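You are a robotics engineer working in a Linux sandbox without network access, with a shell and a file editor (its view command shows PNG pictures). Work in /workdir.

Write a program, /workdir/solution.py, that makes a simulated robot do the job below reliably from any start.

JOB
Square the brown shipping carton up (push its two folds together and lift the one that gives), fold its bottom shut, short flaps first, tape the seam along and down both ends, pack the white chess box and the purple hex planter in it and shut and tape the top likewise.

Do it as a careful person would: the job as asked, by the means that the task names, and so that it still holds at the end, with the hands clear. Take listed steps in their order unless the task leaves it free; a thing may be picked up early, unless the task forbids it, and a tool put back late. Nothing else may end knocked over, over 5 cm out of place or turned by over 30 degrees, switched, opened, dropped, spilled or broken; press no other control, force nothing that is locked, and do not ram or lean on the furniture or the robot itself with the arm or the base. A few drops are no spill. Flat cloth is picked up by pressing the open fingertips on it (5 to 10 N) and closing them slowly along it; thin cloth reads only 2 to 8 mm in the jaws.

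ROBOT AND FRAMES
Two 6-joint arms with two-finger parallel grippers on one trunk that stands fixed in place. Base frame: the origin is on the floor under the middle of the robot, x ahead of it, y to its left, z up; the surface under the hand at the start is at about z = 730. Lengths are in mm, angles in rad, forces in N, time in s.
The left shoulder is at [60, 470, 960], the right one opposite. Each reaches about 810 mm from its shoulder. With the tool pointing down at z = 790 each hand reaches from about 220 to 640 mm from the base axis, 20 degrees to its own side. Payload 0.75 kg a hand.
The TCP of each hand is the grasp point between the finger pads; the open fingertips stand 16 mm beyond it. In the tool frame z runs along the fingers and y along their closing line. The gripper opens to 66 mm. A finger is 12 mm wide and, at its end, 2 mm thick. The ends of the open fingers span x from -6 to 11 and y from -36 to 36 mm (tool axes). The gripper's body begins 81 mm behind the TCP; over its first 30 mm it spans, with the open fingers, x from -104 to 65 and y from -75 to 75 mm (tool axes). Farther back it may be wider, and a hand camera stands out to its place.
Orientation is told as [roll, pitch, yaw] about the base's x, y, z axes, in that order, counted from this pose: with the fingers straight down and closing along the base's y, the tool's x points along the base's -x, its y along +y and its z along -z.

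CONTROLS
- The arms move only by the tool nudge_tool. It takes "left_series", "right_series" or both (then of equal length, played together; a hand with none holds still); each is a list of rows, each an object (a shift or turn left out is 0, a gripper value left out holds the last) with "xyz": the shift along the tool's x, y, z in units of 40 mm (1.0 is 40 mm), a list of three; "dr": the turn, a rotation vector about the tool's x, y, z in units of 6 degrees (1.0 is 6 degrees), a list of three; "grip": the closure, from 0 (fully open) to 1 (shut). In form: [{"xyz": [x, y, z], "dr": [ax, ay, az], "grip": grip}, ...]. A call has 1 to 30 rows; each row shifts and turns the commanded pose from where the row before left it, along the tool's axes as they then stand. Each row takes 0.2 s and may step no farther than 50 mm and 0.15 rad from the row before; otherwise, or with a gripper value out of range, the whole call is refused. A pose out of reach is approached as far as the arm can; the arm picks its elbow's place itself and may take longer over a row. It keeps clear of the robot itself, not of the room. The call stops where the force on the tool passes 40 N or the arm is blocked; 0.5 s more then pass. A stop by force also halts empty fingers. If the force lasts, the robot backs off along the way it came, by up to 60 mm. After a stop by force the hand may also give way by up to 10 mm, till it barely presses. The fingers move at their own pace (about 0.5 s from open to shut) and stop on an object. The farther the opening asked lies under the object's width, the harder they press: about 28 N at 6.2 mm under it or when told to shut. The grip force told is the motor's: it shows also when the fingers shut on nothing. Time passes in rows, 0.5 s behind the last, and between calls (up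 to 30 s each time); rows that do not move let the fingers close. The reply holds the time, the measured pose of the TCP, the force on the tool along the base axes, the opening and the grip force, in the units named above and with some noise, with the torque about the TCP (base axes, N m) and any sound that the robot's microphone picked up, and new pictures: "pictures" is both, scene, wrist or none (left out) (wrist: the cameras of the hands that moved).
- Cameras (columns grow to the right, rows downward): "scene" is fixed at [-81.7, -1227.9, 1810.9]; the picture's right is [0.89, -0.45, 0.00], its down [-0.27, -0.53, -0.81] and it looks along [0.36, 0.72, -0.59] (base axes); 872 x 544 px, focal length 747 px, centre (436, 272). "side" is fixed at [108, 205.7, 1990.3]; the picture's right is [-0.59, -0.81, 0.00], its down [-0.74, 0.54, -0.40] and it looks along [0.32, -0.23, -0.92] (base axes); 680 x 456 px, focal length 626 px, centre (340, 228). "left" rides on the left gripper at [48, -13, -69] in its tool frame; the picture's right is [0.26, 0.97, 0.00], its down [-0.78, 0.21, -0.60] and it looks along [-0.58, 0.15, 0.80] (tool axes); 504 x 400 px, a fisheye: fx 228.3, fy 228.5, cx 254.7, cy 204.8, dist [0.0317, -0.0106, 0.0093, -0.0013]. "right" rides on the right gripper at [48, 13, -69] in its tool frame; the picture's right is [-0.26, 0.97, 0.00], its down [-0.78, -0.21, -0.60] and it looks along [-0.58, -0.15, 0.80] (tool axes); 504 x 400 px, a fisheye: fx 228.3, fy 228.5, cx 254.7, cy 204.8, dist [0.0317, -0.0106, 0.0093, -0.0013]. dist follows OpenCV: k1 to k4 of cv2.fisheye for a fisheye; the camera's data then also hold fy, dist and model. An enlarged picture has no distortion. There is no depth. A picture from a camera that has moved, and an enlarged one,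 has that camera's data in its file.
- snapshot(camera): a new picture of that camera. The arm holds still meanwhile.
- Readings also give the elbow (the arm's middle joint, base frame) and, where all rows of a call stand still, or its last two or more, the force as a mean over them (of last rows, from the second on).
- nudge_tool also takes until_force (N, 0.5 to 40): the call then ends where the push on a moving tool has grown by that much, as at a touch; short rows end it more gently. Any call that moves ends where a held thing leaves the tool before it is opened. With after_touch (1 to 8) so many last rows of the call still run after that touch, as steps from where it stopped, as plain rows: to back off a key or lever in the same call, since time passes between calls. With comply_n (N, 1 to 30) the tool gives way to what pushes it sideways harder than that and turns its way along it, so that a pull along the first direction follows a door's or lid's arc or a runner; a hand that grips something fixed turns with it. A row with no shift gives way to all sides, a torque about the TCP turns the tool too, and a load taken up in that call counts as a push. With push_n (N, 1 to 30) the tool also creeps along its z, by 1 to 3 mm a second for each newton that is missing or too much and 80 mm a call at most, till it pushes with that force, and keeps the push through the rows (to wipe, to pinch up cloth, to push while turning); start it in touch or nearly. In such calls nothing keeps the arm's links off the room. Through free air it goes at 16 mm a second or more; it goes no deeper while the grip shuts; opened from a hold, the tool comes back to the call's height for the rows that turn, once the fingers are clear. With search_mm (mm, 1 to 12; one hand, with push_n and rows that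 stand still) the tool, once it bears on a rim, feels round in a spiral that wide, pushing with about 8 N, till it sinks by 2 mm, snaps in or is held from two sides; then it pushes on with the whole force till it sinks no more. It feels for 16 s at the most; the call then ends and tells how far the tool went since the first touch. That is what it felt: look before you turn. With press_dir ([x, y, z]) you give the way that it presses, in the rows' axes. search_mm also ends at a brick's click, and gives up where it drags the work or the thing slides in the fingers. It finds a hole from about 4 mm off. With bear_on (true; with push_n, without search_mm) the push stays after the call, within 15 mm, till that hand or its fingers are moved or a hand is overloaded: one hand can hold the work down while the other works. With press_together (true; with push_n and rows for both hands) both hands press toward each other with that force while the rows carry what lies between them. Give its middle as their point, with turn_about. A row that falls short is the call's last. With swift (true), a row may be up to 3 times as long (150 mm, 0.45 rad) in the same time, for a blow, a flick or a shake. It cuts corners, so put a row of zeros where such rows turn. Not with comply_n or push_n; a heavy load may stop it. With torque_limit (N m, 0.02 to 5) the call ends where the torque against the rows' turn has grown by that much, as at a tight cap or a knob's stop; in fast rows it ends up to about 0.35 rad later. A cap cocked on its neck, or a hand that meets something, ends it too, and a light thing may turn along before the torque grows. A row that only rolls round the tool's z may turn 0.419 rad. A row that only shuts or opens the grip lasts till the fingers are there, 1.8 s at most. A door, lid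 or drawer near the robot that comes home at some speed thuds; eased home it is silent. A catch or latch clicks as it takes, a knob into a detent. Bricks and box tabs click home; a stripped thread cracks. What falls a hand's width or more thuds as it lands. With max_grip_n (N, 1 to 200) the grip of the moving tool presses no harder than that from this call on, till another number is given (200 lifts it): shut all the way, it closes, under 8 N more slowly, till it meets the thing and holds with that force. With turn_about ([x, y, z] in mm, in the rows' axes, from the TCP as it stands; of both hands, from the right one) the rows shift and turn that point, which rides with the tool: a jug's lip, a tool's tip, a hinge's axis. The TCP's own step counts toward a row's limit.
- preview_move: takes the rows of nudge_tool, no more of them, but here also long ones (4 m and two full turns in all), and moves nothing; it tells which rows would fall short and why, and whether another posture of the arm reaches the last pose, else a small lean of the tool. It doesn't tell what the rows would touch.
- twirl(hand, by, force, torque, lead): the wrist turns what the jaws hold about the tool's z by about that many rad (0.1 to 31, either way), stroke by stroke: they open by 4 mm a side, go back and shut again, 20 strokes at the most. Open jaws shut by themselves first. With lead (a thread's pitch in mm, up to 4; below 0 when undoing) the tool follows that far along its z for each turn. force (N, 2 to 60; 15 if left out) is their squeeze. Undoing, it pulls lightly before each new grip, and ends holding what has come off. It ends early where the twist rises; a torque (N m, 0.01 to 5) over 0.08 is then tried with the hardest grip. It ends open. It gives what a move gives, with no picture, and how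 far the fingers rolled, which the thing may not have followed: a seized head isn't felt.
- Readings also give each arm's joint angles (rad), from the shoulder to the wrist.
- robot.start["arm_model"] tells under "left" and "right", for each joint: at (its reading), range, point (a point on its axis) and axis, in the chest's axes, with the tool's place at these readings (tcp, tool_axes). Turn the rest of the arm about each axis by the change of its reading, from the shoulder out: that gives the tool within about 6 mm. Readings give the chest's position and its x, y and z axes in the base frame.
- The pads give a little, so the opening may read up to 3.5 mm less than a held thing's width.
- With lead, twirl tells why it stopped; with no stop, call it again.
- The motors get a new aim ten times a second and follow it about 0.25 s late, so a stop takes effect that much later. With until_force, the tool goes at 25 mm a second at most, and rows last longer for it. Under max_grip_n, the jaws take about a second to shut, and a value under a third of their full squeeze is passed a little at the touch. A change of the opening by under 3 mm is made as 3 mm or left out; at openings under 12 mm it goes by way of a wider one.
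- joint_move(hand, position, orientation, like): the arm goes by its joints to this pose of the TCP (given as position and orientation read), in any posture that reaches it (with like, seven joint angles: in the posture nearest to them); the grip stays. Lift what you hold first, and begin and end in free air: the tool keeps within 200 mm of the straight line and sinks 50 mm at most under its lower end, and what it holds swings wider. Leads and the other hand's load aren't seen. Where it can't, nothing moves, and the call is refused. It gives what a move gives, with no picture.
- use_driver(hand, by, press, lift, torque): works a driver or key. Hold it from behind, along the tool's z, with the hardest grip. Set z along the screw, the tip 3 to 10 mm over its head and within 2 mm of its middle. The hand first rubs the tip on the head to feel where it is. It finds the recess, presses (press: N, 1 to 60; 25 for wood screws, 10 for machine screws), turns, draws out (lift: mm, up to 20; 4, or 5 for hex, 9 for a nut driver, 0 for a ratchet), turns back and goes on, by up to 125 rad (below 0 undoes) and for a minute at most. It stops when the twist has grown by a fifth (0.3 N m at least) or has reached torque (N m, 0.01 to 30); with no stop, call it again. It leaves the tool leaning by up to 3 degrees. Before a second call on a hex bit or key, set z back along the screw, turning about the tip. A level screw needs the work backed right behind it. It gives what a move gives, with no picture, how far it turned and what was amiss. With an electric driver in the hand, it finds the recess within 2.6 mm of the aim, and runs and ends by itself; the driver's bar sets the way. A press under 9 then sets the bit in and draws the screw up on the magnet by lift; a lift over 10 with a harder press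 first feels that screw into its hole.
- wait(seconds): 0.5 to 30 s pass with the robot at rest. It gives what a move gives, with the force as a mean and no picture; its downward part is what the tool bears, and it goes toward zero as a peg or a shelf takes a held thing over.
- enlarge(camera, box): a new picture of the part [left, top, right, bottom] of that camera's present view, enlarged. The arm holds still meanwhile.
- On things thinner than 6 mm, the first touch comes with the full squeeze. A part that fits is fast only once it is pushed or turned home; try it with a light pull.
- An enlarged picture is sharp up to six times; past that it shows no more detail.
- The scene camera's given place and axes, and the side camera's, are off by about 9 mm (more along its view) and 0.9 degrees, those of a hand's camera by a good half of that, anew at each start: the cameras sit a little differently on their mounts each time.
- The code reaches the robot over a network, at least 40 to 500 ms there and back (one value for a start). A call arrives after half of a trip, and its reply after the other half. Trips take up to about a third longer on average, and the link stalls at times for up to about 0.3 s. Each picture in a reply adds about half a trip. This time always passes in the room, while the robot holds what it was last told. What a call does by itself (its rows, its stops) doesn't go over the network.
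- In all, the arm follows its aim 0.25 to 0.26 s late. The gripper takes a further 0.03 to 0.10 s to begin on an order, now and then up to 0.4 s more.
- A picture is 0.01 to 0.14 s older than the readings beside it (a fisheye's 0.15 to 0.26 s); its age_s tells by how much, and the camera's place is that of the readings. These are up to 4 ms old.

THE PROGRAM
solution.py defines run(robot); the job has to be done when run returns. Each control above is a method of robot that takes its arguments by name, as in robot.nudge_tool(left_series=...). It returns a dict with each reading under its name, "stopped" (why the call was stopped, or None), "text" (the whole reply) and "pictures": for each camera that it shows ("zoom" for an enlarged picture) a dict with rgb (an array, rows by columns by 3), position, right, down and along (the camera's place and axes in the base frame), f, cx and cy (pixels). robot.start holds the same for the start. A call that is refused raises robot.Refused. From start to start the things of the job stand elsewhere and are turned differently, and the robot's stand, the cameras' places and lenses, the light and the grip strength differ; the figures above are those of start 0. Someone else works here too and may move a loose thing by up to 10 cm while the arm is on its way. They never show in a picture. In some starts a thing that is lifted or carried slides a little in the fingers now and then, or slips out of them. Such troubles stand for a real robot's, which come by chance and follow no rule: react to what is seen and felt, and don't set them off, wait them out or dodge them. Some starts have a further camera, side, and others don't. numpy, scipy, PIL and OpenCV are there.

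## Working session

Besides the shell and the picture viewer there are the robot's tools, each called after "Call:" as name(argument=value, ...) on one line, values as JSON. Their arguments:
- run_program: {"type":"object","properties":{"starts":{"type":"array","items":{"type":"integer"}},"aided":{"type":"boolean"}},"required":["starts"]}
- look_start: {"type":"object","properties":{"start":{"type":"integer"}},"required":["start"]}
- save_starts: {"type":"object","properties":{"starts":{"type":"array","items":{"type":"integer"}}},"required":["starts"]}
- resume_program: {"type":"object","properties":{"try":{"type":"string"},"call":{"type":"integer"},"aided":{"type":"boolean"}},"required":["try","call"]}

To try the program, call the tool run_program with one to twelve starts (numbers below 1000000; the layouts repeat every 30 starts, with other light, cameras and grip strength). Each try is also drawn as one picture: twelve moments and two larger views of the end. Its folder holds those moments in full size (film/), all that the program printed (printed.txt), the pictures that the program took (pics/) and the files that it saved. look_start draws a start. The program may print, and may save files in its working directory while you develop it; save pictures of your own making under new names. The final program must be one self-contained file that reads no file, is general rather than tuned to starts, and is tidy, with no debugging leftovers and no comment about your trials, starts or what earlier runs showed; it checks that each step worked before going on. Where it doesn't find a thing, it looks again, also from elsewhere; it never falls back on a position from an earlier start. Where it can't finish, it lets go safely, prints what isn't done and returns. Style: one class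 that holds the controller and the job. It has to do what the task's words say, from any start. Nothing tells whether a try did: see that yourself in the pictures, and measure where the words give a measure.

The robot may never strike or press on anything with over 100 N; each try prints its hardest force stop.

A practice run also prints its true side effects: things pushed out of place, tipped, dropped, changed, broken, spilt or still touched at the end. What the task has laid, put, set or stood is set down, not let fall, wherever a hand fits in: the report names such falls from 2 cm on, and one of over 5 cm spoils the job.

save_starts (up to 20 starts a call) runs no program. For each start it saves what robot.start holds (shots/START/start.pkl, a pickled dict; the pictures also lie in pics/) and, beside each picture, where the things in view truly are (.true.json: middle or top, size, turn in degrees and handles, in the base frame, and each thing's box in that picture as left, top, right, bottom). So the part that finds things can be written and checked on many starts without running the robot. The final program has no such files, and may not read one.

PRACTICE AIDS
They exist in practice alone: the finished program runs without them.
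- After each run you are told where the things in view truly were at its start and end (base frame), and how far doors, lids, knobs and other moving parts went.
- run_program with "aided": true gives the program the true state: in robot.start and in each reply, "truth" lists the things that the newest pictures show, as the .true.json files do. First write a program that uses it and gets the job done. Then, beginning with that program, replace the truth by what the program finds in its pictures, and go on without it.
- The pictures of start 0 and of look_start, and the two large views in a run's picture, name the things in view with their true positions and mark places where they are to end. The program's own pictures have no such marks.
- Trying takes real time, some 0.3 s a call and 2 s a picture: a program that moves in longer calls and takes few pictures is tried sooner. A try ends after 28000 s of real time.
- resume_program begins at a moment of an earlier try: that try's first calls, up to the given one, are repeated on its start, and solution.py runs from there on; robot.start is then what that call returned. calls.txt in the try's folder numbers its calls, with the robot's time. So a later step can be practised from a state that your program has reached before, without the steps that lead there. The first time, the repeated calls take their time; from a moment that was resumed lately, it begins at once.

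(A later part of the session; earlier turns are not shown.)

Call:
run_program(starts=[60,61,62,63,64,65,66,67,68,69,70,71])

```text
start 60: the program ran to its end; ended at 1397 s after 808 calls; force stops 0; side effects: none; picture: runs/100_start60/film.png
truly, at the start (base frame, mm): brown shipping carton middle [443.0, -101.0, 732.0], turned -123.0 degrees; white chess box middle [529.0, 107.0, 749.0], turned -51.0 degrees; brown shipping carton inside top [405.0, -76.0, 803.0], turned -123.0 degrees; purple hex planter middle [491.0, 216.0, 751.0], turned -12.0 degrees; brown shipping carton back top flap middle [439.0, -265.0, 741.0], turned to 0.0 degrees (shut 90.0, open 0.0); brown shipping carton back wall middle [366.0, -218.0, 741.0], turned to 178.0 degrees (shut 90.0, open 0.0); brown shipping carton front top flap middle [515.0, -148.0, 732.0], turned to 0.0 degrees (shut 90.0, open 0.0); brown shipping carton left top flap middle [531.0, -116.0, 738.0], turned to 0.0 degrees (shut 90.0, open 0.0); brown shipping carton left wall middle [462.0, -71.0, 738.0], turned to 2.0 degrees (shut 90.0, open 0.0); brown shipping carton back bottom flap middle [294.0, -171.0, 741.0], turned to 0.0 degrees (shut 90.0, open 0.0); brown shipping carton front bottom flap middle [370.0, -54.0, 732.0], turned to 0.0 degrees (shut 90.0, open 0.0); brown shipping carton left bottom flap middle [393.0, -26.0, 738.0], turned to 0.0 degrees (shut 90.0, open 0.0); carton leaflet middle [794.0, -164.0, 863.0], turned -94.0 degrees; blue tape gun middle [637.0, -497.0, 759.0], turned 1.0 degrees
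truly, at the end (base frame, mm): brown shipping carton middle [376.0, -105.0, 782.0], turned -40.0 degrees; white chess box middle [333.0, -159.0, 752.0], turned 48.0 degrees; brown shipping carton inside top [330.0, -160.0, 738.0], turned -40.0 degrees; purple hex planter middle [355.0, -135.0, 793.0], turned 139.0 degrees; brown shipping carton right top flap middle [385.0, -209.0, 828.0], turned to 92.5 degrees (shut 90.0, open 0.0); brown shipping carton back top flap middle [311.0, -191.0, 833.0], turned to 90.2 degrees (shut 90.0, open 0.0); brown shipping carton right wall middle [414.0, -231.0, 782.0], turned to 87.4 degrees (shut 90.0, open 0.0); brown shipping carton back wall middle [288.0, -219.0, 782.0], turned to 92.6 degrees (shut 90.0, open 0.0); brown shipping carton front top flap middle [353.0, -132.0, 833.0], turned to 90.6 degrees (shut 90.0, open 0.0); brown shipping carton back bottom flap middle [311.0, -191.0, 732.0], turned to 90.0 degrees (shut 90.0, open 0.0); brown shipping carton left top flap middle [279.0, -114.0, 823.0], turned to 99.1 degrees (shut 90.0, open 0.0); blue tape gun middle [635.0, -500.0, 759.0], turned 2.0 degrees
truly, parts that move: brown shipping carton back top flap turns from 90 (shut) to 0 (open) degrees: 0 at the start, -3.2 to 90.4 on the way, 90.2 at the end; brown shipping carton back wall turns from 90 (shut) to 0 (open) degrees: 178 at the start, 45 to 178 on the way, 92.6 at the end; brown shipping carton front top flap turns from 90 (shut) to 0 (open) degrees: 0 at the start, -2 to 90.9 on the way, 90.6 at the end; brown shipping carton left top flap turns from 90 (shut) to 0 (open) degrees: 0 at the start, 0 to 172 on the way, 99.1 at the end; brown shipping carton left wall turns from 90 (shut) to 0 (open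) degrees: 2 at the start, 2 to 135 on the way, 87.4 at the end; brown shipping carton back bottom flap turns from 90 (shut) to 0 (open) degrees: 0 at the start, -3 to 90.5 on the way, 90 at the end; brown shipping carton front bottom flap turns from 90 (shut) to 0 (open) degrees: 0 at the start, -0.7 to 90.2 on the way, 90 at the end; brown shipping carton left bottom flap turns from 90 (shut) to 0 (open) degrees: 0 at the start, 0 to 172 on the way, 89.7 at the end
The carton is packed, shut and taped.

start 61: the program ran to its end; ended at 1215 s after 837 calls; force stops 0; side effects: none; picture: runs/100_start61/film.png
truly, at the start (base frame, mm): brown shipping carton middle [461.0, -239.0, 732.0], turned -68.0 degrees; white chess box middle [389.0, 0.0, 749.0], turned -88.0 degrees; brown shipping carton inside top [419.0, -255.0, 803.0], turned -68.0 degrees; purple hex planter middle [534.0, 55.0, 751.0], turned 161.0 degrees; brown shipping carton front bottom flap middle [381.0, -271.0, 732.0], turned to 0.0 degrees (shut 90.0, open 0.0); brown shipping carton left bottom flap middle [371.0, -237.0, 738.0], turned to 0.0 degrees (shut 90.0, open 0.0); brown shipping carton back bottom flap middle [432.0, -401.0, 741.0], turned to 0.0 degrees (shut 90.0, open 0.0); brown shipping carton left wall middle [448.0, -206.0, 738.0], turned to 2.0 degrees (shut 90.0, open 0.0); brown shipping carton right bottom flap middle [449.0, -432.0, 734.0], turned to -0.0 degrees (shut 90.0, open 0.0); brown shipping carton back wall middle [512.0, -369.0, 741.0], turned to 178.0 degrees (shut 90.0, open 0.0); brown shipping carton right wall middle [525.0, -402.0, 734.0], turned to 2.0 degrees (shut 90.0, open 0.0); brown shipping carton left top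 flap middle [525.0, -176.0, 738.0], turned to 0.0 degrees (shut 90.0, open 0.0); brown shipping carton front top flap middle [541.0, -207.0, 732.0], turned to 0.0 degrees (shut 90.0, open 0.0); brown shipping carton back top flap middle [593.0, -337.0, 741.0], turned to 0.0 degrees (shut 90.0, open 0.0)
truly, at the end (base frame, mm): brown shipping carton middle [397.0, -92.0, 782.0], turned -41.0 degrees; white chess box middle [353.0, -145.0, 752.0], turned 49.0 degrees; brown shipping carton inside top [350.0, -146.0, 738.0], turned -41.0 degrees; purple hex planter middle [376.0, -118.0, 793.0], turned -101.0 degrees; brown shipping carton right top flap middle [405.0, -196.0, 827.0], turned to 92.8 degrees (shut 90.0, open 0.0); brown shipping carton back top flap middle [331.0, -178.0, 833.0], turned to 90.1 degrees (shut 90.0, open 0.0); brown shipping carton back wall middle [308.0, -205.0, 782.0], turned to 92.6 degrees (shut 90.0, open 0.0); brown shipping carton right wall middle [433.0, -218.0, 782.0], turned to 87.4 degrees (shut 90.0, open 0.0); brown shipping carton front top flap middle [373.0, -119.0, 833.0], turned to 90.5 degrees (shut 90.0, open 0.0); brown shipping carton back bottom flap middle [331.0, -178.0, 732.0], turned to 90.0 degrees (shut 90.0, open 0.0); brown shipping carton left top flap middle [299.0, -101.0, 825.0], turned to 97.2 degrees (shut 90.0, open 0.0)
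truly, parts that move: brown shipping carton front bottom flap turns from 90 (shut) to 0 (open) degrees: 0 at the start, 0 to 90 on the way, 90 at the end; brown shipping carton left bottom flap turns from 90 (shut) to 0 (open) degrees: 0 at the start, 0 to 172 on the way, 89.7 at the end; brown shipping carton back bottom flap turns from 90 (shut) to 0 (open) degrees: 0 at the start, -1.8 to 90.5 on the way, 90 at the end; brown shipping carton left wall turns from 90 (shut) to 0 (open) degrees: 2 at the start, 2 to 135 on the way, 87.4 at the end; brown shipping carton right bottom flap turns from 90 (shut) to 0 (open) degrees: -0 at the start, -0 to 172 on the way, 91 at the end; brown shipping carton back wall turns from 90 (shut) to 0 (open) degrees: 178 at the start, 45 to 178 on the way, 92.6 at the end; brown shipping carton right wall turns from 90 (shut) to 0 (open) degrees: 2 at the start, 2 to 135 on the way, 87.4 at the end; brown shipping carton left top flap turns from 90 (shut) to 0 (open) degrees: 0 at the start, 0 to 172 on the way, 97.2 at the end
The carton is packed, shut and taped.

start 62: the program ran to its end; ended at 1278 s after 720 calls; force stops 0; side effects: none; picture: runs/100_start62/film.png
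truly, at the start (base frame, mm): brown shipping carton middle [385.0, -88.0, 732.0], turned -100.0 degrees; white chess box middle [536.0, 98.0, 749.0], turned -46.0 degrees; brown shipping carton inside top [341.0, -80.0, 803.0], turned -100.0 degrees; purple hex planter middle [477.0, 228.0, 751.0], turned -63.0 degrees; brown shipping carton back bottom flap middle [276.0, -211.0, 741.0], turned to 0.0 degrees (shut 90.0, open 0.0); brown shipping carton back wall middle [361.0, -226.0, 741.0], turned to 178.0 degrees (shut 90.0, open 0.0); brown shipping carton front bottom flap middle [300.0, -73.0, 732.0], turned to 0.0 degrees (shut 90.0, open 0.0); brown shipping carton left bottom flap middle [310.0, -39.0, 738.0], turned to 0.0 degrees (shut 90.0, open 0.0); brown shipping carton left wall middle [391.0, -53.0, 738.0], turned to 2.0 degrees (shut 90.0, open 0.0); brown shipping carton back top flap middle [446.0, -240.0, 741.0], turned to 0.0 degrees (shut 90.0, open 0.0); brown shipping carton front top flap middle [470.0, -102.0, 732.0], turned to 0.0 degrees (shut 90.0, open 0.0); brown shipping carton left top flap middle [472.0, -67.0, 738.0], turned to 0.0 degrees (shut 90.0, open 0.0)
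truly, at the end (base frame, mm): brown shipping carton middle [385.0, -107.0, 782.0], turned -43.0 degrees; white chess box middle [342.0, -154.0, 752.0], turned 47.0 degrees; brown shipping carton right top flap middle [390.0, -211.0, 828.0], turned to 91.8 degrees (shut 90.0, open 0.0); brown shipping carton back top flap middle [316.0, -190.0, 833.0], turned to 90.1 degrees (shut 90.0, open 0.0); brown shipping carton right wall middle [417.0, -234.0, 782.0], turned to 87.5 degrees (shut 90.0, open 0.0); brown shipping carton back wall middle [292.0, -216.0, 782.0], turned to 92.5 degrees (shut 90.0, open 0.0); brown shipping carton front top flap middle [361.0, -133.0, 833.0], turned to 90.5 degrees (shut 90.0, open 0.0); brown shipping carton back bottom flap middle [316.0, -190.0, 732.0], turned to 90.0 degrees (shut 90.0, open 0.0); brown shipping carton left top flap middle [287.0, -112.0, 825.0], turned to 96.1 degrees (shut 90.0, open 0.0); blue tape gun middle [630.0, -502.0, 759.0], turned -14.0 degrees
truly, parts that move: brown shipping carton back bottom flap turns from 90 (shut) to 0 (open) degrees: 0 at the start, -2.1 to 90.6 on the way, 90 at the end; brown shipping carton back wall turns from 90 (shut) to 0 (open) degrees: 178 at the start, 45 to 178 on the way, 92.5 at the end; brown shipping carton front bottom flap turns from 90 (shut) to 0 (open) degrees: 0 at the start, 0 to 90.1 on the way, 90 at the end; brown shipping carton left bottom flap turns from 90 (shut) to 0 (open) degrees: 0 at the start, 0 to 172 on the way, 89.7 at the end; brown shipping carton left wall turns from 90 (shut) to 0 (open) degrees: 2 at the start, 2 to 135 on the way, 87.5 at the end; brown shipping carton back top flap turns from 90 (shut) to 0 (open) degrees: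 0 at the start, -2.5 to 90.3 on the way, 90.1 at the end; brown shipping carton front top flap turns from 90 (shut) to 0 (open) degrees: 0 at the start, -5.2 to 90.7 on the way, 90.5 at the end; brown shipping carton left top flap turns from 90 (shut) to 0 (open) degrees: 0 at the start, 0 to 172 on the way, 96.1 at the end
The carton is packed, shut and taped.

start 63: the program ran to its end; ended at 1631 s after 1052 calls; force stops 0; side effects: none; picture: runs/100_start63/film.png
truly, at the start (base frame, mm): brown shipping carton middle [564.0, -242.0, 732.0], turned -107.0 degrees; white chess box middle [612.0, 74.0, 749.0], turned -179.0 degrees; brown shipping carton inside top [521.0, -229.0, 803.0], turned -107.0 degrees; purple hex planter middle [599.0, 181.0, 751.0], turned 30.0 degrees; brown shipping carton back bottom flap middle [440.0, -351.0, 741.0], turned to 0.0 degrees (shut 90.0, open 0.0); brown shipping carton back wall middle [523.0, -376.0, 741.0], turned to 178.0 degrees (shut 90.0, open 0.0); brown shipping carton back top flap middle [605.0, -402.0, 741.0], turned to 0.0 degrees (shut 90.0, open 0.0); brown shipping carton front bottom flap middle [482.0, -217.0, 732.0], turned to 0.0 degrees (shut 90.0, open 0.0); brown shipping carton left bottom flap middle [496.0, -185.0, 738.0], turned to 0.0 degrees (shut 90.0, open 0.0); brown shipping carton left wall middle [574.0, -209.0, 738.0], turned to 2.0 degrees (shut 90.0, open 0.0); brown shipping carton front top flap middle [647.0, -268.0, 732.0], turned to 0.0 degrees (shut 90.0, open 0.0); brown shipping carton left top flap middle [653.0, -233.0, 738.0], turned to 0.0 degrees (shut 90.0, open 0.0); blue tape gun middle [690.0, -600.0, 759.0], turned 15.0 degrees
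truly, at the end (base frame, mm): brown shipping carton middle [391.0, -92.0, 782.0], turned -42.0 degrees; white chess box middle [348.0, -144.0, 753.0], turned -131.0 degrees; brown shipping carton inside top [343.0, -145.0, 738.0], turned -42.0 degrees; purple hex planter middle [367.0, -116.0, 793.0], turned -161.0 degrees; brown shipping carton right top flap middle [397.0, -195.0, 827.0], turned to 93.7 degrees (shut 90.0, open 0.0); brown shipping carton back top flap middle [322.0, -175.0, 833.0], turned to 90.2 degrees (shut 90.0, open 0.0); brown shipping carton back wall middle [298.0, -201.0, 782.0], turned to 91.6 degrees (shut 90.0, open 0.0); brown shipping carton right wall middle [424.0, -218.0, 782.0], turned to 88.4 degrees (shut 90.0, open 0.0); brown shipping carton front top flap middle [367.0, -119.0, 833.0], turned to 90.7 degrees (shut 90.0, open 0.0); brown shipping carton back bottom flap middle [322.0, -175.0, 732.0], turned to 90.0 degrees (shut 90.0, open 0.0); brown shipping carton left top flap middle [292.0, -98.0, 824.0], turned to 97.7 degrees (shut 90.0, open 0.0)
truly, parts that move: brown shipping carton back bottom flap turns from 90 (shut) to 0 (open) degrees: 0 at the start, -2.9 to 90.5 on the way, 90 at the end; brown shipping carton back wall turns from 90 (shut) to 0 (open) degrees: 178 at the start, 45 to 178 on the way, 91.6 at the end; brown shipping carton back top flap turns from 90 (shut) to 0 (open) degrees: 0 at the start, -2.6 to 90.4 on the way, 90.2 at the end; brown shipping carton front bottom flap turns from 90 (shut) to 0 (open) degrees: 0 at the start, -0.8 to 90.2 on the way, 90 at the end; brown shipping carton left bottom flap turns from 90 (shut) to 0 (open) degrees: 0 at the start, 0 to 172 on the way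, 89.7 at the end; brown shipping carton left wall turns from 90 (shut) to 0 (open) degrees: 2 at the start, 2 to 135 on the way, 88.4 at the end; brown shipping carton front top flap turns from 90 (shut) to 0 (open) degrees: 0 at the start, -3 to 90.8 on the way, 90.7 at the end; brown shipping carton left top flap turns from 90 (shut) to 0 (open) degrees: 0 at the start, 0 to 172 on the way, 97.7 at the end
The carton is packed, shut and taped.

start 64: the program ran to its end; ended at 1431 s after 784 calls; force stops 0; side effects: none; picture: runs/100_start64/film.png
truly, at the start (base frame, mm): brown shipping carton middle [447.0, -223.0, 732.0], turned 153.0 degrees; white chess box middle [476.0, 177.0, 749.0], turned -9.0 degrees; brown shipping carton inside top [467.0, -183.0, 803.0], turned 153.0 degrees; purple hex planter middle [361.0, 39.0, 751.0], turned 28.0 degrees; brown shipping carton left top flap middle [440.0, -312.0, 738.0], turned to 0.0 degrees (shut 90.0, open 0.0); brown shipping carton front top flap middle [407.0, -300.0, 732.0], turned to 0.0 degrees (shut 90.0, open 0.0); brown shipping carton left wall middle [478.0, -239.0, 738.0], turned to 2.0 degrees (shut 90.0, open 0.0); brown shipping carton back top flap middle [283.0, -235.0, 741.0], turned to 0.0 degrees (shut 90.0, open 0.0); brown shipping carton left bottom flap middle [516.0, -166.0, 738.0], turned to 0.0 degrees (shut 90.0, open 0.0); brown shipping carton back wall middle [323.0, -159.0, 741.0], turned to 178.0 degrees (shut 90.0, open 0.0); brown shipping carton front bottom flap middle [487.0, -146.0, 732.0], turned to 0.0 degrees (shut 90.0, open 0.0); brown shipping carton right top flap middle [254.0, -216.0, 734.0], turned to -0.0 degrees (shut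 90.0, open 0.0); brown shipping carton back bottom flap middle [362.0, -82.0, 741.0], turned to 0.0 degrees (shut 90.0, open 0.0); blue tape gun middle [580.0, -558.0, 759.0], turned -1.0 degrees; carton leaflet middle [816.0, -263.0, 863.0], turned -91.0 degrees
truly, at the end (base frame, mm): brown shipping carton middle [400.0, -91.0, 782.0], turned -39.0 degrees; white chess box middle [367.0, -145.0, 752.0], turned 52.0 degrees; brown shipping carton inside top [355.0, -147.0, 738.0], turned -39.0 degrees; purple hex planter middle [390.0, -118.0, 793.0], turned -160.0 degrees; brown shipping carton right top flap middle [411.0, -195.0, 829.0], turned to 90.4 degrees (shut 90.0, open 0.0); brown shipping carton back top flap middle [337.0, -179.0, 833.0], turned to 90.1 degrees (shut 90.0, open 0.0); brown shipping carton back wall middle [314.0, -206.0, 782.0], turned to 92.8 degrees (shut 90.0, open 0.0); brown shipping carton right wall middle [440.0, -217.0, 782.0], turned to 87.2 degrees (shut 90.0, open 0.0); blue tape gun middle [588.0, -559.0, 759.0], turned -1.0 degrees; brown shipping carton front top flap middle [378.0, -119.0, 833.0], turned to 90.3 degrees (shut 90.0, open 0.0); brown shipping carton left top flap middle [303.0, -103.0, 829.0], turned to 90.3 degrees (shut 90.0, open 0.0); brown shipping carton back bottom flap middle [337.0, -179.0, 732.0], turned to 90.0 degrees (shut 90.0, open 0.0)
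truly, parts that move: brown shipping carton left top flap turns from 90 (shut) to 0 (open) degrees: 0 at the start, 0 to 172 on the way, 90.3 at the end; brown shipping carton front top flap turns from 90 (shut) to 0 (open) degrees: 0 at the start, -3.8 to 90.4 on the way, 90.3 at the end; brown shipping carton left wall turns from 90 (shut) to 0 (open) degrees: 2 at the start, 2 to 135 on the way, 87.2 at the end; brown shipping carton back top flap turns from 90 (shut) to 0 (open) degrees: 0 at the start, -2.4 to 90.2 on the way, 90.1 at the end; brown shipping carton left bottom flap turns from 90 (shut) to 0 (open) degrees: 0 at the start, 0 to 172 on the way, 89.7 at the end; brown shipping carton back wall turns from 90 (shut) to 0 (open) degrees: 178 at the start, 45 to 178 on the way, 92.8 at the end; brown shipping carton front bottom flap turns from 90 (shut) to 0 (open) degrees: 0 at the start, 0 to 90.5 on the way, 90 at the end; brown shipping carton right top flap turns from 90 (shut) to 0 (open) degrees: -0 at the start, -0.1 to 172 on the way, 90.4 at the end
The carton is packed, shut and taped.

start 65: the program ran to its end; ended at 1179 s after 710 calls; force stops 0; side effects: none; picture: runs/100_start65/film.png
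truly, at the start (base frame, mm): brown shipping carton middle [527.0, -275.0, 732.0], turned -94.0 degrees; white chess box middle [465.0, -33.0, 749.0], turned 163.0 degrees; brown shipping carton inside top [482.0, -272.0, 803.0], turned -94.0 degrees; purple hex planter middle [560.0, 63.0, 751.0], turned 94.0 degrees; brown shipping carton back bottom flap middle [431.0, -409.0, 741.0], turned to 0.0 degrees (shut 90.0, open 0.0); brown shipping carton back wall middle [517.0, -414.0, 741.0], turned to 178.0 degrees (shut 90.0, open 0.0); brown shipping carton front bottom flap middle [440.0, -269.0, 732.0], turned to 0.0 degrees (shut 90.0, open 0.0); brown shipping carton left bottom flap middle [447.0, -234.0, 738.0], turned to 0.0 degrees (shut 90.0, open 0.0); brown shipping carton back top flap middle [603.0, -420.0, 741.0], turned to 0.0 degrees (shut 90.0, open 0.0); brown shipping carton left wall middle [529.0, -240.0, 738.0], turned to 2.0 degrees (shut 90.0, open 0.0); brown shipping carton front top flap middle [613.0, -281.0, 732.0], turned to 0.0 degrees (shut 90.0, open 0.0); brown shipping carton left top flap middle [611.0, -245.0, 738.0], turned to 0.0 degrees (shut 90.0, open 0.0)
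truly, at the end (base frame, mm): brown shipping carton middle [394.0, -96.0, 782.0], turned -41.0 degrees; white chess box middle [357.0, -147.0, 752.0], turned 48.0 degrees; brown shipping carton inside top [347.0, -150.0, 738.0], turned -41.0 degrees; purple hex planter middle [377.0, -118.0, 793.0], turned -159.0 degrees; brown shipping carton right top flap middle [401.0, -200.0, 828.0], turned to 91.6 degrees (shut 90.0, open 0.0); brown shipping carton back top flap middle [327.0, -181.0, 833.0], turned to 90.0 degrees (shut 90.0, open 0.0); brown shipping carton back wall middle [304.0, -208.0, 782.0], turned to 92.6 degrees (shut 90.0, open 0.0); brown shipping carton right wall middle [429.0, -223.0, 782.0], turned to 87.4 degrees (shut 90.0, open 0.0); brown shipping carton front top flap middle [370.0, -123.0, 833.0], turned to 90.5 degrees (shut 90.0, open 0.0); brown shipping carton left top flap middle [296.0, -104.0, 826.0], turned to 95.8 degrees (shut 90.0, open 0.0); brown shipping carton back bottom flap middle [327.0, -181.0, 732.0], turned to 90.0 degrees (shut 90.0, open 0.0)
truly, parts that move: brown shipping carton back bottom flap turns from 90 (shut) to 0 (open) degrees: 0 at the start, -2.2 to 90.7 on the way, 90 at the end; brown shipping carton back wall turns from 90 (shut) to 0 (open) degrees: 178 at the start, 45 to 178 on the way, 92.6 at the end; brown shipping carton front bottom flap turns from 90 (shut) to 0 (open) degrees: 0 at the start, -0.3 to 90.4 on the way, 90 at the end; brown shipping carton left bottom flap turns from 90 (shut) to 0 (open) degrees: 0 at the start, 0 to 172 on the way, 89.9 at the end; brown shipping carton back top flap turns from 90 (shut) to 0 (open) degrees: 0 at the start, -3.9 to 90.4 on the way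, 90 at the end; brown shipping carton left wall turns from 90 (shut) to 0 (open) degrees: 2 at the start, 2 to 135 on the way, 87.4 at the end; brown shipping carton front top flap turns from 90 (shut) to 0 (open) degrees: 0 at the start, -3.8 to 90.7 on the way, 90.5 at the end; brown shipping carton left top flap turns from 90 (shut) to 0 (open) degrees: 0 at the start, 0 to 172 on the way, 95.8 at the end
The carton is packed, shut and taped.

start 66: the program ran to its end; ended at 1150 s after 725 calls; force stops 0; side effects: none; picture: runs/100_start66/film.png
truly, at the start (base frame, mm): brown shipping carton middle [436.0, -148.0, 732.0], turned -96.0 degrees; white chess box middle [484.0, 36.0, 749.0], turned -171.0 degrees; brown shipping carton inside top [392.0, -144.0, 803.0], turned -96.0 degrees; purple hex planter middle [368.0, 166.0, 751.0], turned 110.0 degrees; brown shipping carton back bottom flap middle [336.0, -279.0, 741.0], turned to 0.0 degrees (shut 90.0, open 0.0); brown shipping carton back wall middle [422.0, -287.0, 741.0], turned to 178.0 degrees (shut 90.0, open 0.0); brown shipping carton front bottom flap middle [350.0, -139.0, 732.0], turned to 0.0 degrees (shut 90.0, open 0.0); brown shipping carton left bottom flap middle [358.0, -105.0, 738.0], turned to 0.0 degrees (shut 90.0, open 0.0); brown shipping carton left wall middle [440.0, -113.0, 738.0], turned to 2.0 degrees (shut 90.0, open 0.0); brown shipping carton back top flap middle [507.0, -296.0, 741.0], turned to 0.0 degrees (shut 90.0, open 0.0); brown shipping carton front top flap middle [522.0, -157.0, 732.0], turned to 0.0 degrees (shut 90.0, open 0.0); brown shipping carton left top flap middle [522.0, -122.0, 738.0], turned to 0.0 degrees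 (shut 90.0, open 0.0); carton leaflet middle [773.0, -274.0, 863.0], turned -91.0 degrees
truly, at the end (base frame, mm): brown shipping carton middle [385.0, -96.0, 782.0], turned -42.0 degrees; white chess box middle [348.0, -147.0, 753.0], turned -132.0 degrees; brown shipping carton inside top [337.0, -150.0, 738.0], turned -42.0 degrees; purple hex planter middle [367.0, -126.0, 793.0], turned -104.0 degrees; brown shipping carton right top flap middle [392.0, -200.0, 828.0], turned to 91.3 degrees (shut 90.0, open 0.0); brown shipping carton back top flap middle [318.0, -181.0, 833.0], turned to 90.0 degrees (shut 90.0, open 0.0); brown shipping carton right wall middle [419.0, -223.0, 782.0], turned to 87.4 degrees (shut 90.0, open 0.0); brown shipping carton back wall middle [294.0, -208.0, 782.0], turned to 92.6 degrees (shut 90.0, open 0.0); brown shipping carton front top flap middle [361.0, -123.0, 833.0], turned to 90.5 degrees (shut 90.0, open 0.0); brown shipping carton back bottom flap middle [318.0, -181.0, 732.0], turned to 90.0 degrees (shut 90.0, open 0.0); brown shipping carton left top flap middle [287.0, -103.0, 826.0], turned to 94.3 degrees (shut 90.0, open 0.0)
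truly, parts that move: brown shipping carton back bottom flap turns from 90 (shut) to 0 (open) degrees: 0 at the start, -2.3 to 90.6 on the way, 90 at the end; brown shipping carton back wall turns from 90 (shut) to 0 (open) degrees: 178 at the start, 45 to 178 on the way, 92.6 at the end; brown shipping carton front bottom flap turns from 90 (shut) to 0 (open) degrees: 0 at the start, -0.9 to 90.3 on the way, 90 at the end; brown shipping carton left bottom flap turns from 90 (shut) to 0 (open) degrees: 0 at the start, 0 to 170.8 on the way, 89.7 at the end; brown shipping carton left wall turns from 90 (shut) to 0 (open) degrees: 2 at the start, 2 to 135 on the way, 87.4 at the end; brown shipping carton back top flap turns from 90 (shut) to 0 (open) degrees: 0 at the start, -2.4 to 90.2 on the way, 90 at the end; brown shipping carton front top flap turns from 90 (shut) to 0 (open) degrees: 0 at the start, -4.4 to 90.6 on the way, 90.5 at the end; brown shipping carton left top flap turns from 90 (shut) to 0 (open) degrees: 0 at the start, 0 to 172 on the way, 94.3 at the end
The carton is packed, shut and taped.

start 67: the program ran to its end; ended at 1153 s after 741 calls; force stops 1, the hardest at 43 N; side effects: none; picture: runs/100_start67/film.png
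truly, at the start (base frame, mm): white chess box middle [558.0, 61.0, 749.0], turned 53.0 degrees; brown shipping carton inside top [443.0, -219.0, 803.0], turned -91.0 degrees; purple hex planter middle [562.0, 281.0, 751.0], turned 47.0 degrees; brown shipping carton back wall middle [485.0, -360.0, 741.0], turned to 178.0 degrees (shut 90.0, open 0.0); brown shipping carton back bottom flap middle [399.0, -358.0, 741.0], turned to 0.0 degrees (shut 90.0, open 0.0); brown shipping carton front bottom flap middle [401.0, -218.0, 732.0], turned to 0.0 degrees (shut 90.0, open 0.0); brown shipping carton right wall middle [484.0, -395.0, 734.0], turned to 2.0 degrees (shut 90.0, open 0.0); brown shipping carton right bottom flap middle [402.0, -393.0, 734.0], turned to -0.0 degrees (shut 90.0, open 0.0); brown shipping carton left wall middle [488.0, -185.0, 738.0], turned to 2.0 degrees (shut 90.0, open 0.0); brown shipping carton left bottom flap middle [406.0, -183.0, 738.0], turned to 0.0 degrees (shut 90.0, open 0.0); brown shipping carton back top flap middle [571.0, -361.0, 741.0], turned to 0.0 degrees (shut 90.0, open 0.0); brown shipping carton front top flap middle [574.0, -221.0, 732.0], turned to 0.0 degrees (shut 90.0, open 0.0); brown shipping carton right top flap middle [567.0, -396.0, 734.0], turned to -0.0 degrees (shut 90.0, open 0.0); brown shipping carton left top flap middle [570.0, -186.0, 738.0], turned to 0.0 degrees (shut 90.0, open 0.0); carton leaflet middle [863.0, -197.0, 863.0], turned -90.0 degrees
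truly, at the end (base frame, mm): brown shipping carton middle [385.0, -90.0, 782.0], turned -43.0 degrees; white chess box middle [340.0, -140.0, 753.0], turned 48.0 degrees; brown shipping carton inside top [337.0, -142.0, 738.0], turned -43.0 degrees; purple hex planter middle [364.0, -116.0, 793.0], turned 140.0 degrees; brown shipping carton right top flap middle [390.0, -193.0, 827.0], turned to 93.5 degrees (shut 90.0, open 0.0); brown shipping carton back top flap middle [315.0, -171.0, 833.0], turned to 90.4 degrees (shut 90.0, open 0.0); brown shipping carton right wall middle [416.0, -216.0, 782.0], turned to 88.4 degrees (shut 90.0, open 0.0); brown shipping carton back wall middle [290.0, -198.0, 782.0], turned to 91.6 degrees (shut 90.0, open 0.0); brown shipping carton front top flap middle [361.0, -116.0, 833.0], turned to 90.7 degrees (shut 90.0, open 0.0); brown shipping carton back bottom flap middle [315.0, -171.0, 732.0], turned to 90.0 degrees (shut 90.0, open 0.0); brown shipping carton left top flap middle [286.0, -94.0, 825.0], turned to 97.1 degrees (shut 90.0, open 0.0)
truly, parts that move: brown shipping carton back wall turns from 90 (shut) to 0 (open) degrees: 178 at the start, 45 to 178 on the way, 91.6 at the end; brown shipping carton back bottom flap turns from 90 (shut) to 0 (open) degrees: 0 at the start, -2.6 to 90.6 on the way, 90 at the end; brown shipping carton front bottom flap turns from 90 (shut) to 0 (open) degrees: 0 at the start, -1.2 to 90.2 on the way, 90 at the end; brown shipping carton right wall turns from 90 (shut) to 0 (open) degrees: 2 at the start, 2 to 135 on the way, 88.4 at the end; brown shipping carton right bottom flap turns from 90 (shut) to 0 (open) degrees: -0 at the start, -0 to 172 on the way, 89.7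 at the end; brown shipping carton left wall turns from 90 (shut) to 0 (open) degrees: 2 at the start, 2 to 135 on the way, 88.4 at the end; brown shipping carton left bottom flap turns from 90 (shut) to 0 (open) degrees: 0 at the start, 0 to 172 on the way, 89.7 at the end; brown shipping carton back top flap turns from 90 (shut) to 0 (open) degrees: 0 at the start, -2.7 to 90.5 on the way, 90.4 at the end
The carton is packed, shut and taped.

start 68: the program ran to its end; ended at 1308 s after 715 calls; force stops 0; side effects: none; picture: runs/100_start68/film.png
truly, at the start (base frame, mm): white chess box middle [447.0, 60.0, 749.0], turned 110.0 degrees; brown shipping carton inside top [392.0, -289.0, 803.0], turned -95.0 degrees; purple hex planter middle [542.0, -79.0, 751.0], turned 146.0 degrees; brown shipping carton left bottom flap middle [357.0, -251.0, 738.0], turned to 0.0 degrees (shut 90.0, open 0.0); brown shipping carton front bottom flap middle [351.0, -285.0, 732.0], turned to 0.0 degrees (shut 90.0, open 0.0); brown shipping carton back bottom flap middle [339.0, -425.0, 741.0], turned to 0.0 degrees (shut 90.0, open 0.0); brown shipping carton left wall middle [440.0, -258.0, 738.0], turned to 2.0 degrees (shut 90.0, open 0.0); brown shipping carton back wall middle [425.0, -432.0, 741.0], turned to 178.0 degrees (shut 90.0, open 0.0); brown shipping carton right bottom flap middle [340.0, -460.0, 734.0], turned to -0.0 degrees (shut 90.0, open 0.0); brown shipping carton right wall middle [422.0, -467.0, 734.0], turned to 2.0 degrees (shut 90.0, open 0.0); brown shipping carton left top flap middle [522.0, -264.0, 738.0], turned to 0.0 degrees (shut 90.0, open 0.0); brown shipping carton front top flap middle [523.0, -300.0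, 732.0], turned to 0.0 degrees (shut 90.0, open 0.0); brown shipping carton back top flap middle [511.0, -439.0, 741.0], turned to 0.0 degrees (shut 90.0, open 0.0); brown shipping carton right top flap middle [504.0, -474.0, 734.0], turned to -0.0 degrees (shut 90.0, open 0.0)
truly, at the end (base frame, mm): brown shipping carton middle [389.0, -100.0, 782.0], turned -44.0 degrees; white chess box middle [347.0, -152.0, 753.0], turned -132.0 degrees; brown shipping carton inside top [340.0, -152.0, 738.0], turned -44.0 degrees; purple hex planter middle [370.0, -135.0, 793.0], turned -101.0 degrees; brown shipping carton right top flap middle [392.0, -204.0, 828.0], turned to 91.3 degrees (shut 90.0, open 0.0); brown shipping carton back top flap middle [319.0, -182.0, 833.0], turned to 89.9 degrees (shut 90.0, open 0.0); brown shipping carton right wall middle [419.0, -228.0, 782.0], turned to 87.5 degrees (shut 90.0, open 0.0); brown shipping carton back wall middle [294.0, -208.0, 782.0], turned to 92.5 degrees (shut 90.0, open 0.0); brown shipping carton front top flap middle [365.0, -126.0, 833.0], turned to 90.5 degrees (shut 90.0, open 0.0); brown shipping carton back bottom flap middle [319.0, -182.0, 732.0], turned to 90.0 degrees (shut 90.0, open 0.0); brown shipping carton left top flap middle [291.0, -104.0, 827.0], turned to 94.0 degrees (shut 90.0, open 0.0)
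truly, parts that move: brown shipping carton left bottom flap turns from 90 (shut) to 0 (open) degrees: 0 at the start, 0 to 172 on the way, 89.7 at the end; brown shipping carton front bottom flap turns from 90 (shut) to 0 (open) degrees: 0 at the start, 0 to 90.2 on the way, 90 at the end; brown shipping carton back bottom flap turns from 90 (shut) to 0 (open) degrees: 0 at the start, -1.6 to 90.6 on the way, 90 at the end; brown shipping carton left wall turns from 90 (shut) to 0 (open) degrees: 2 at the start, 2 to 135 on the way, 87.5 at the end; brown shipping carton back wall turns from 90 (shut) to 0 (open) degrees: 178 at the start, 45 to 178 on the way, 92.5 at the end; brown shipping carton right bottom flap turns from 90 (shut) to 0 (open) degrees: -0 at the start, -0 to 172 on the way, 89.7 at the end; brown shipping carton right wall turns from 90 (shut) to 0 (open) degrees: 2 at the start, 2 to 135 on the way, 87.5 at the end; brown shipping carton left top flap turns from 90 (shut) to 0 (open) degrees: 0 at the start, 0 to 172 on the way, 94 at the end
The carton is packed, shut and taped.

start 69: the program ran to its end; ended at 1531 s after 807 calls; force stops 0; side effects: none; picture: runs/100_start69/film.png
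truly, at the start (base frame, mm): brown shipping carton middle [504.0, -171.0, 732.0], turned -81.0 degrees; white chess box middle [553.0, 51.0, 749.0], turned 75.0 degrees; brown shipping carton inside top [460.0, -178.0, 803.0], turned -81.0 degrees; purple hex planter middle [483.0, 166.0, 751.0], turned -90.0 degrees; brown shipping carton back bottom flap middle [441.0, -322.0, 741.0], turned to 0.0 degrees (shut 90.0, open 0.0); brown shipping carton back wall middle [526.0, -309.0, 741.0], turned to 178.0 degrees (shut 90.0, open 0.0); brown shipping carton front bottom flap middle [418.0, -184.0, 732.0], turned to 0.0 degrees (shut 90.0, open 0.0); brown shipping carton left bottom flap middle [417.0, -149.0, 738.0], turned to 0.0 degrees (shut 90.0, open 0.0); brown shipping carton back top flap middle [611.0, -295.0, 741.0], turned to 0.0 degrees (shut 90.0, open 0.0); brown shipping carton left wall middle [498.0, -136.0, 738.0], turned to 2.0 degrees (shut 90.0, open 0.0); brown shipping carton front top flap middle [589.0, -157.0, 732.0], turned to 0.0 degrees (shut 90.0, open 0.0); brown shipping carton left top flap middle [579.0, -123.0, 738.0], turned to 0.0 degrees (shut 90.0, open 0.0); blue tape gun middle [637.0, -548.0, 759.0], turned -17.0 degrees
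truly, at the end (base frame, mm): brown shipping carton middle [394.0, -89.0, 782.0], turned -46.0 degrees; white chess box middle [350.0, -135.0, 753.0], turned -136.0 degrees; brown shipping carton inside top [342.0, -139.0, 738.0], turned -46.0 degrees; purple hex planter middle [369.0, -115.0, 793.0], turned -34.0 degrees; brown shipping carton right top flap middle [393.0, -193.0, 827.0], turned to 92.9 degrees (shut 90.0, open 0.0); brown shipping carton back top flap middle [321.0, -169.0, 833.0], turned to 90.2 degrees (shut 90.0, open 0.0); brown shipping carton right wall middle [419.0, -218.0, 782.0], turned to 87.3 degrees (shut 90.0, open 0.0); brown shipping carton back wall middle [295.0, -194.0, 782.0], turned to 92.7 degrees (shut 90.0, open 0.0); brown shipping carton front top flap middle [368.0, -114.0, 833.0], turned to 90.6 degrees (shut 90.0, open 0.0); brown shipping carton back bottom flap middle [321.0, -169.0, 732.0], turned to 90.0 degrees (shut 90.0, open 0.0); brown shipping carton left top flap middle [296.0, -89.0, 824.0], turned to 98.4 degrees (shut 90.0, open 0.0)
truly, parts that move: brown shipping carton back bottom flap turns from 90 (shut) to 0 (open) degrees: 0 at the start, -2.7 to 90.6 on the way, 90 at the end; brown shipping carton back wall turns from 90 (shut) to 0 (open) degrees: 178 at the start, 45 to 178 on the way, 92.7 at the end; brown shipping carton front bottom flap turns from 90 (shut) to 0 (open) degrees: 0 at the start, 0 to 90.1 on the way, 90 at the end; brown shipping carton left bottom flap turns from 90 (shut) to 0 (open) degrees: 0 at the start, 0 to 172 on the way, 89.7 at the end; brown shipping carton back top flap turns from 90 (shut) to 0 (open) degrees: 0 at the start, -3.6 to 90.4 on the way, 90.2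 at the end; brown shipping carton left wall turns from 90 (shut) to 0 (open) degrees: 2 at the start, 2 to 135 on the way, 87.3 at the end; brown shipping carton front top flap turns from 90 (shut) to 0 (open) degrees: 0 at the start, -3.7 to 90.7 on the way, 90.6 at the end; brown shipping carton left top flap turns from 90 (shut) to 0 (open) degrees: 0 at the start, 0 to 172 on the way, 98.4 at the end
The carton is packed, shut and taped.

start 70: the program ran to its end; ended at 1224 s after 761 calls; force stops 0; side effects: none; picture: runs/100_start70/film.png
truly, at the start (base frame, mm): white chess box middle [435.0, -31.0, 749.0], turned -29.0 degrees; brown shipping carton inside top [452.0, -251.0, 803.0], turned -109.0 degrees; purple hex planter middle [484.0, 110.0, 751.0], turned 156.0 degrees; brown shipping carton back bottom flap middle [366.0, -369.0, 741.0], turned to 0.0 degrees (shut 90.0, open 0.0); brown shipping carton right bottom flap middle [358.0, -404.0, 734.0], turned to -0.0 degrees (shut 90.0, open 0.0); brown shipping carton front bottom flap middle [413.0, -237.0, 732.0], turned to 0.0 degrees (shut 90.0, open 0.0); brown shipping carton back wall middle [448.0, -398.0, 741.0], turned to 178.0 degrees (shut 90.0, open 0.0); brown shipping carton left bottom flap middle [428.0, -205.0, 738.0], turned to 0.0 degrees (shut 90.0, open 0.0); brown shipping carton right wall middle [436.0, -431.0, 734.0], turned to 2.0 degrees (shut 90.0, open 0.0); brown shipping carton left wall middle [506.0, -232.0, 738.0], turned to 2.0 degrees (shut 90.0, open 0.0); brown shipping carton back top flap middle [529.0, -426.0, 741.0], turned to 0.0 degrees (shut 90.0, open 0.0); brown shipping carton right top flap middle [514.0, -458.0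, 734.0], turned to -0.0 degrees (shut 90.0, open 0.0); brown shipping carton front top flap middle [576.0, -294.0, 732.0], turned to 0.0 degrees (shut 90.0, open 0.0); brown shipping carton left top flap middle [583.0, -260.0, 738.0], turned to 0.0 degrees (shut 90.0, open 0.0)
truly, at the end (base frame, mm): brown shipping carton middle [382.0, -89.0, 782.0], turned -42.0 degrees; white chess box middle [339.0, -135.0, 752.0], turned 47.0 degrees; brown shipping carton inside top [334.0, -142.0, 738.0], turned -42.0 degrees; purple hex planter middle [360.0, -114.0, 793.0], turned -97.0 degrees; brown shipping carton right top flap middle [389.0, -193.0, 829.0], turned to 91.0 degrees (shut 90.0, open 0.0); brown shipping carton back top flap middle [315.0, -174.0, 833.0], turned to 90.0 degrees (shut 90.0, open 0.0); brown shipping carton right wall middle [416.0, -216.0, 782.0], turned to 87.3 degrees (shut 90.0, open 0.0); brown shipping carton back wall middle [291.0, -200.0, 782.0], turned to 92.7 degrees (shut 90.0, open 0.0); brown shipping carton front top flap middle [358.0, -115.0, 833.0], turned to 90.4 degrees (shut 90.0, open 0.0); blue tape gun middle [593.0, -598.0, 759.0], turned 13.0 degrees; brown shipping carton back bottom flap middle [315.0, -174.0, 732.0], turned to 90.0 degrees (shut 90.0, open 0.0); brown shipping carton left top flap middle [284.0, -96.0, 827.0], turned to 93.6 degrees (shut 90.0, open 0.0)
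truly, parts that move: brown shipping carton back bottom flap turns from 90 (shut) to 0 (open) degrees: 0 at the start, -1.3 to 90.6 on the way, 90 at the end; brown shipping carton right bottom flap turns from 90 (shut) to 0 (open) degrees: -0 at the start, -0 to 172 on the way, 89.7 at the end; brown shipping carton front bottom flap turns from 90 (shut) to 0 (open) degrees: 0 at the start, -0.1 to 90.3 on the way, 90 at the end; brown shipping carton back wall turns from 90 (shut) to 0 (open) degrees: 178 at the start, 45 to 178 on the way, 92.7 at the end; brown shipping carton left bottom flap turns from 90 (shut) to 0 (open) degrees: 0 at the start, 0 to 172 on the way, 91 at the end; brown shipping carton right wall turns from 90 (shut) to 0 (open) degrees: 2 at the start, 2 to 135 on the way, 87.3 at the end; brown shipping carton left wall turns from 90 (shut) to 0 (open) degrees: 2 at the start, 2 to 135 on the way, 87.3 at the end; brown shipping carton back top flap turns from 90 (shut) to 0 (open) degrees: 0 at the start, -2.7 to 90.3 on the way, 90 at the end
The carton is packed, shut and taped.

start 71: the program ran to its end; ended at 1419 s after 723 calls; force stops 0; side effects: none; picture: runs/100_start71/film.png
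truly, at the start (base frame, mm): brown shipping carton middle [410.0, -267.0, 732.0], turned -69.0 degrees; white chess box middle [517.0, -56.0, 749.0], turned -80.0 degrees; brown shipping carton inside top [369.0, -283.0, 803.0], turned -69.0 degrees; purple hex planter middle [445.0, 80.0, 751.0], turned 142.0 degrees; brown shipping carton front bottom flap middle [329.0, -298.0, 732.0], turned to 0.0 degrees (shut 90.0, open 0.0); brown shipping carton back bottom flap middle [379.0, -428.0, 741.0], turned to 0.0 degrees (shut 90.0, open 0.0); brown shipping carton left bottom flap middle [321.0, -263.0, 738.0], turned to 0.0 degrees (shut 90.0, open 0.0); brown shipping carton back wall middle [460.0, -398.0, 741.0], turned to 178.0 degrees (shut 90.0, open 0.0); brown shipping carton left wall middle [398.0, -234.0, 738.0], turned to 2.0 degrees (shut 90.0, open 0.0); brown shipping carton left top flap middle [475.0, -205.0, 738.0], turned to 0.0 degrees (shut 90.0, open 0.0); brown shipping carton front top flap middle [491.0, -237.0, 732.0], turned to 0.0 degrees (shut 90.0, open 0.0); brown shipping carton back top flap middle [540.0, -368.0, 741.0], turned to 0.0 degrees (shut 90.0, open 0.0)
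truly, at the end (base frame, mm): brown shipping carton middle [399.0, -97.0, 782.0], turned -44.0 degrees; white chess box middle [353.0, -144.0, 753.0], turned 47.0 degrees; brown shipping carton inside top [348.0, -148.0, 738.0], turned -44.0 degrees; purple hex planter middle [377.0, -122.0, 793.0], turned -170.0 degrees; brown shipping carton right top flap middle [400.0, -201.0, 826.0], turned to 95.8 degrees (shut 90.0, open 0.0); brown shipping carton back top flap middle [327.0, -178.0, 833.0], turned to 90.4 degrees (shut 90.0, open 0.0); brown shipping carton right wall middle [427.0, -225.0, 782.0], turned to 87.5 degrees (shut 90.0, open 0.0); brown shipping carton back wall middle [302.0, -203.0, 782.0], turned to 92.5 degrees (shut 90.0, open 0.0); brown shipping carton front top flap middle [374.0, -122.0, 833.0], turned to 90.7 degrees (shut 90.0, open 0.0); brown shipping carton back bottom flap middle [327.0, -178.0, 732.0], turned to 90.0 degrees (shut 90.0, open 0.0); brown shipping carton left top flap middle [300.0, -99.0, 822.0], turned to 101.5 degrees (shut 90.0, open 0.0); blue tape gun middle [576.0, -667.0, 759.0], turned -15.0 degrees
truly, parts that move: brown shipping carton front bottom flap turns from 90 (shut) to 0 (open) degrees: 0 at the start, 0 to 90.5 on the way, 90 at the end; brown shipping carton back bottom flap turns from 90 (shut) to 0 (open) degrees: 0 at the start, -2.3 to 90.7 on the way, 90 at the end; brown shipping carton left bottom flap turns from 90 (shut) to 0 (open) degrees: 0 at the start, 0 to 172 on the way, 90.4 at the end; brown shipping carton back wall turns from 90 (shut) to 0 (open) degrees: 178 at the start, 45 to 178 on the way, 92.5 at the end; brown shipping carton left wall turns from 90 (shut) to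 0 (open) degrees: 2 at the start, 2 to 135 on the way, 87.5 at the end; brown shipping carton left top flap turns from 90 (shut) to 0 (open) degrees: 0 at the start, 0 to 170.2 on the way, 101.5 at the end; brown shipping carton front top flap turns from 90 (shut) to 0 (open) degrees: 0 at the start, -4.4 to 91 on the way, 90.7 at the end; brown shipping carton back top flap turns from 90 (shut) to 0 (open) degrees: 0 at the start, -2.6 to 90.5 on the way, 90.4 at the end
The carton is packed, shut and taped.
```

```bash
cd /workdir && cp solution.py final_100.py && ls runs/100_start60 runs/100_start60/film && for s in 60 61 62 63 64 65 66 67 68 69 70 71; do echo -n "$s: "; grep -ciE "left the tool|thud" runs/100_start$s/calls.txt; done; head -5 runs/100_start60/calls.txt; ls runs/100_start60/pics | wc -l; cat runs/100_start60/pics/*_left.json | head -c 700
```

```text
runs/100_start60:
calls.txt
film
film.png
pics
printed.txt
solution.py

runs/100_start60/film:
00_0s.png
01_46s.png
02_99s.png
03_145s.png
04_209s.png
05_324s.png
06_457s.png
07_704s.png
08_830s.png
09_974s.png
10_1203s.png
11_1397s.png
60: 0
61: 0
62: 0
63: 0
64: 0
65: 0
66: 0
67: 0
68: 0
69: 0
70: 0
71: 0
1 1.4 s joint_move
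2 2.2 s joint_move
3 4.8 s nudge_tool
4 9.9 s nudge_tool
5 11.1 s wait
374
{"position": [322.8, 181.5, 1103.5], "right": [-0.2524, 0.9675, 0.018], "down": [0.785, 0.1939, 0.5884], "along": [0.5657, 0.1626, -0.8084], "f": 228.3, "cx": 254.7, "cy": 204.8, "fy": 228.5, "dist": [0.0317, -0.0106, 0.0093, -0.0013], "model": "fisheye", "age_s": 0.195}{"position": [417.4, 164.8, 1075.8], "right": [0.5479, -0.8361, 0.0271], "down": [-0.8365, -0.5478, 0.0097], "along": [0.0068, -0.028, -0.9996], "f": 228.3, "cx": 254.7, "cy": 204.8, "fy": 228.5, "dist": [0.0317, -0.0106, 0.0093, -0.0013], "model": "fisheye", "age_s": 0.192}{"position": [539.4, -5.4, 973.4], "right": [0.1967, -0.7227, 0.6626], "down": [-0.9751, -0.0734, 0.2093], "along": [-0.1026, -0.6872, -0.7192], "f": 228.
```

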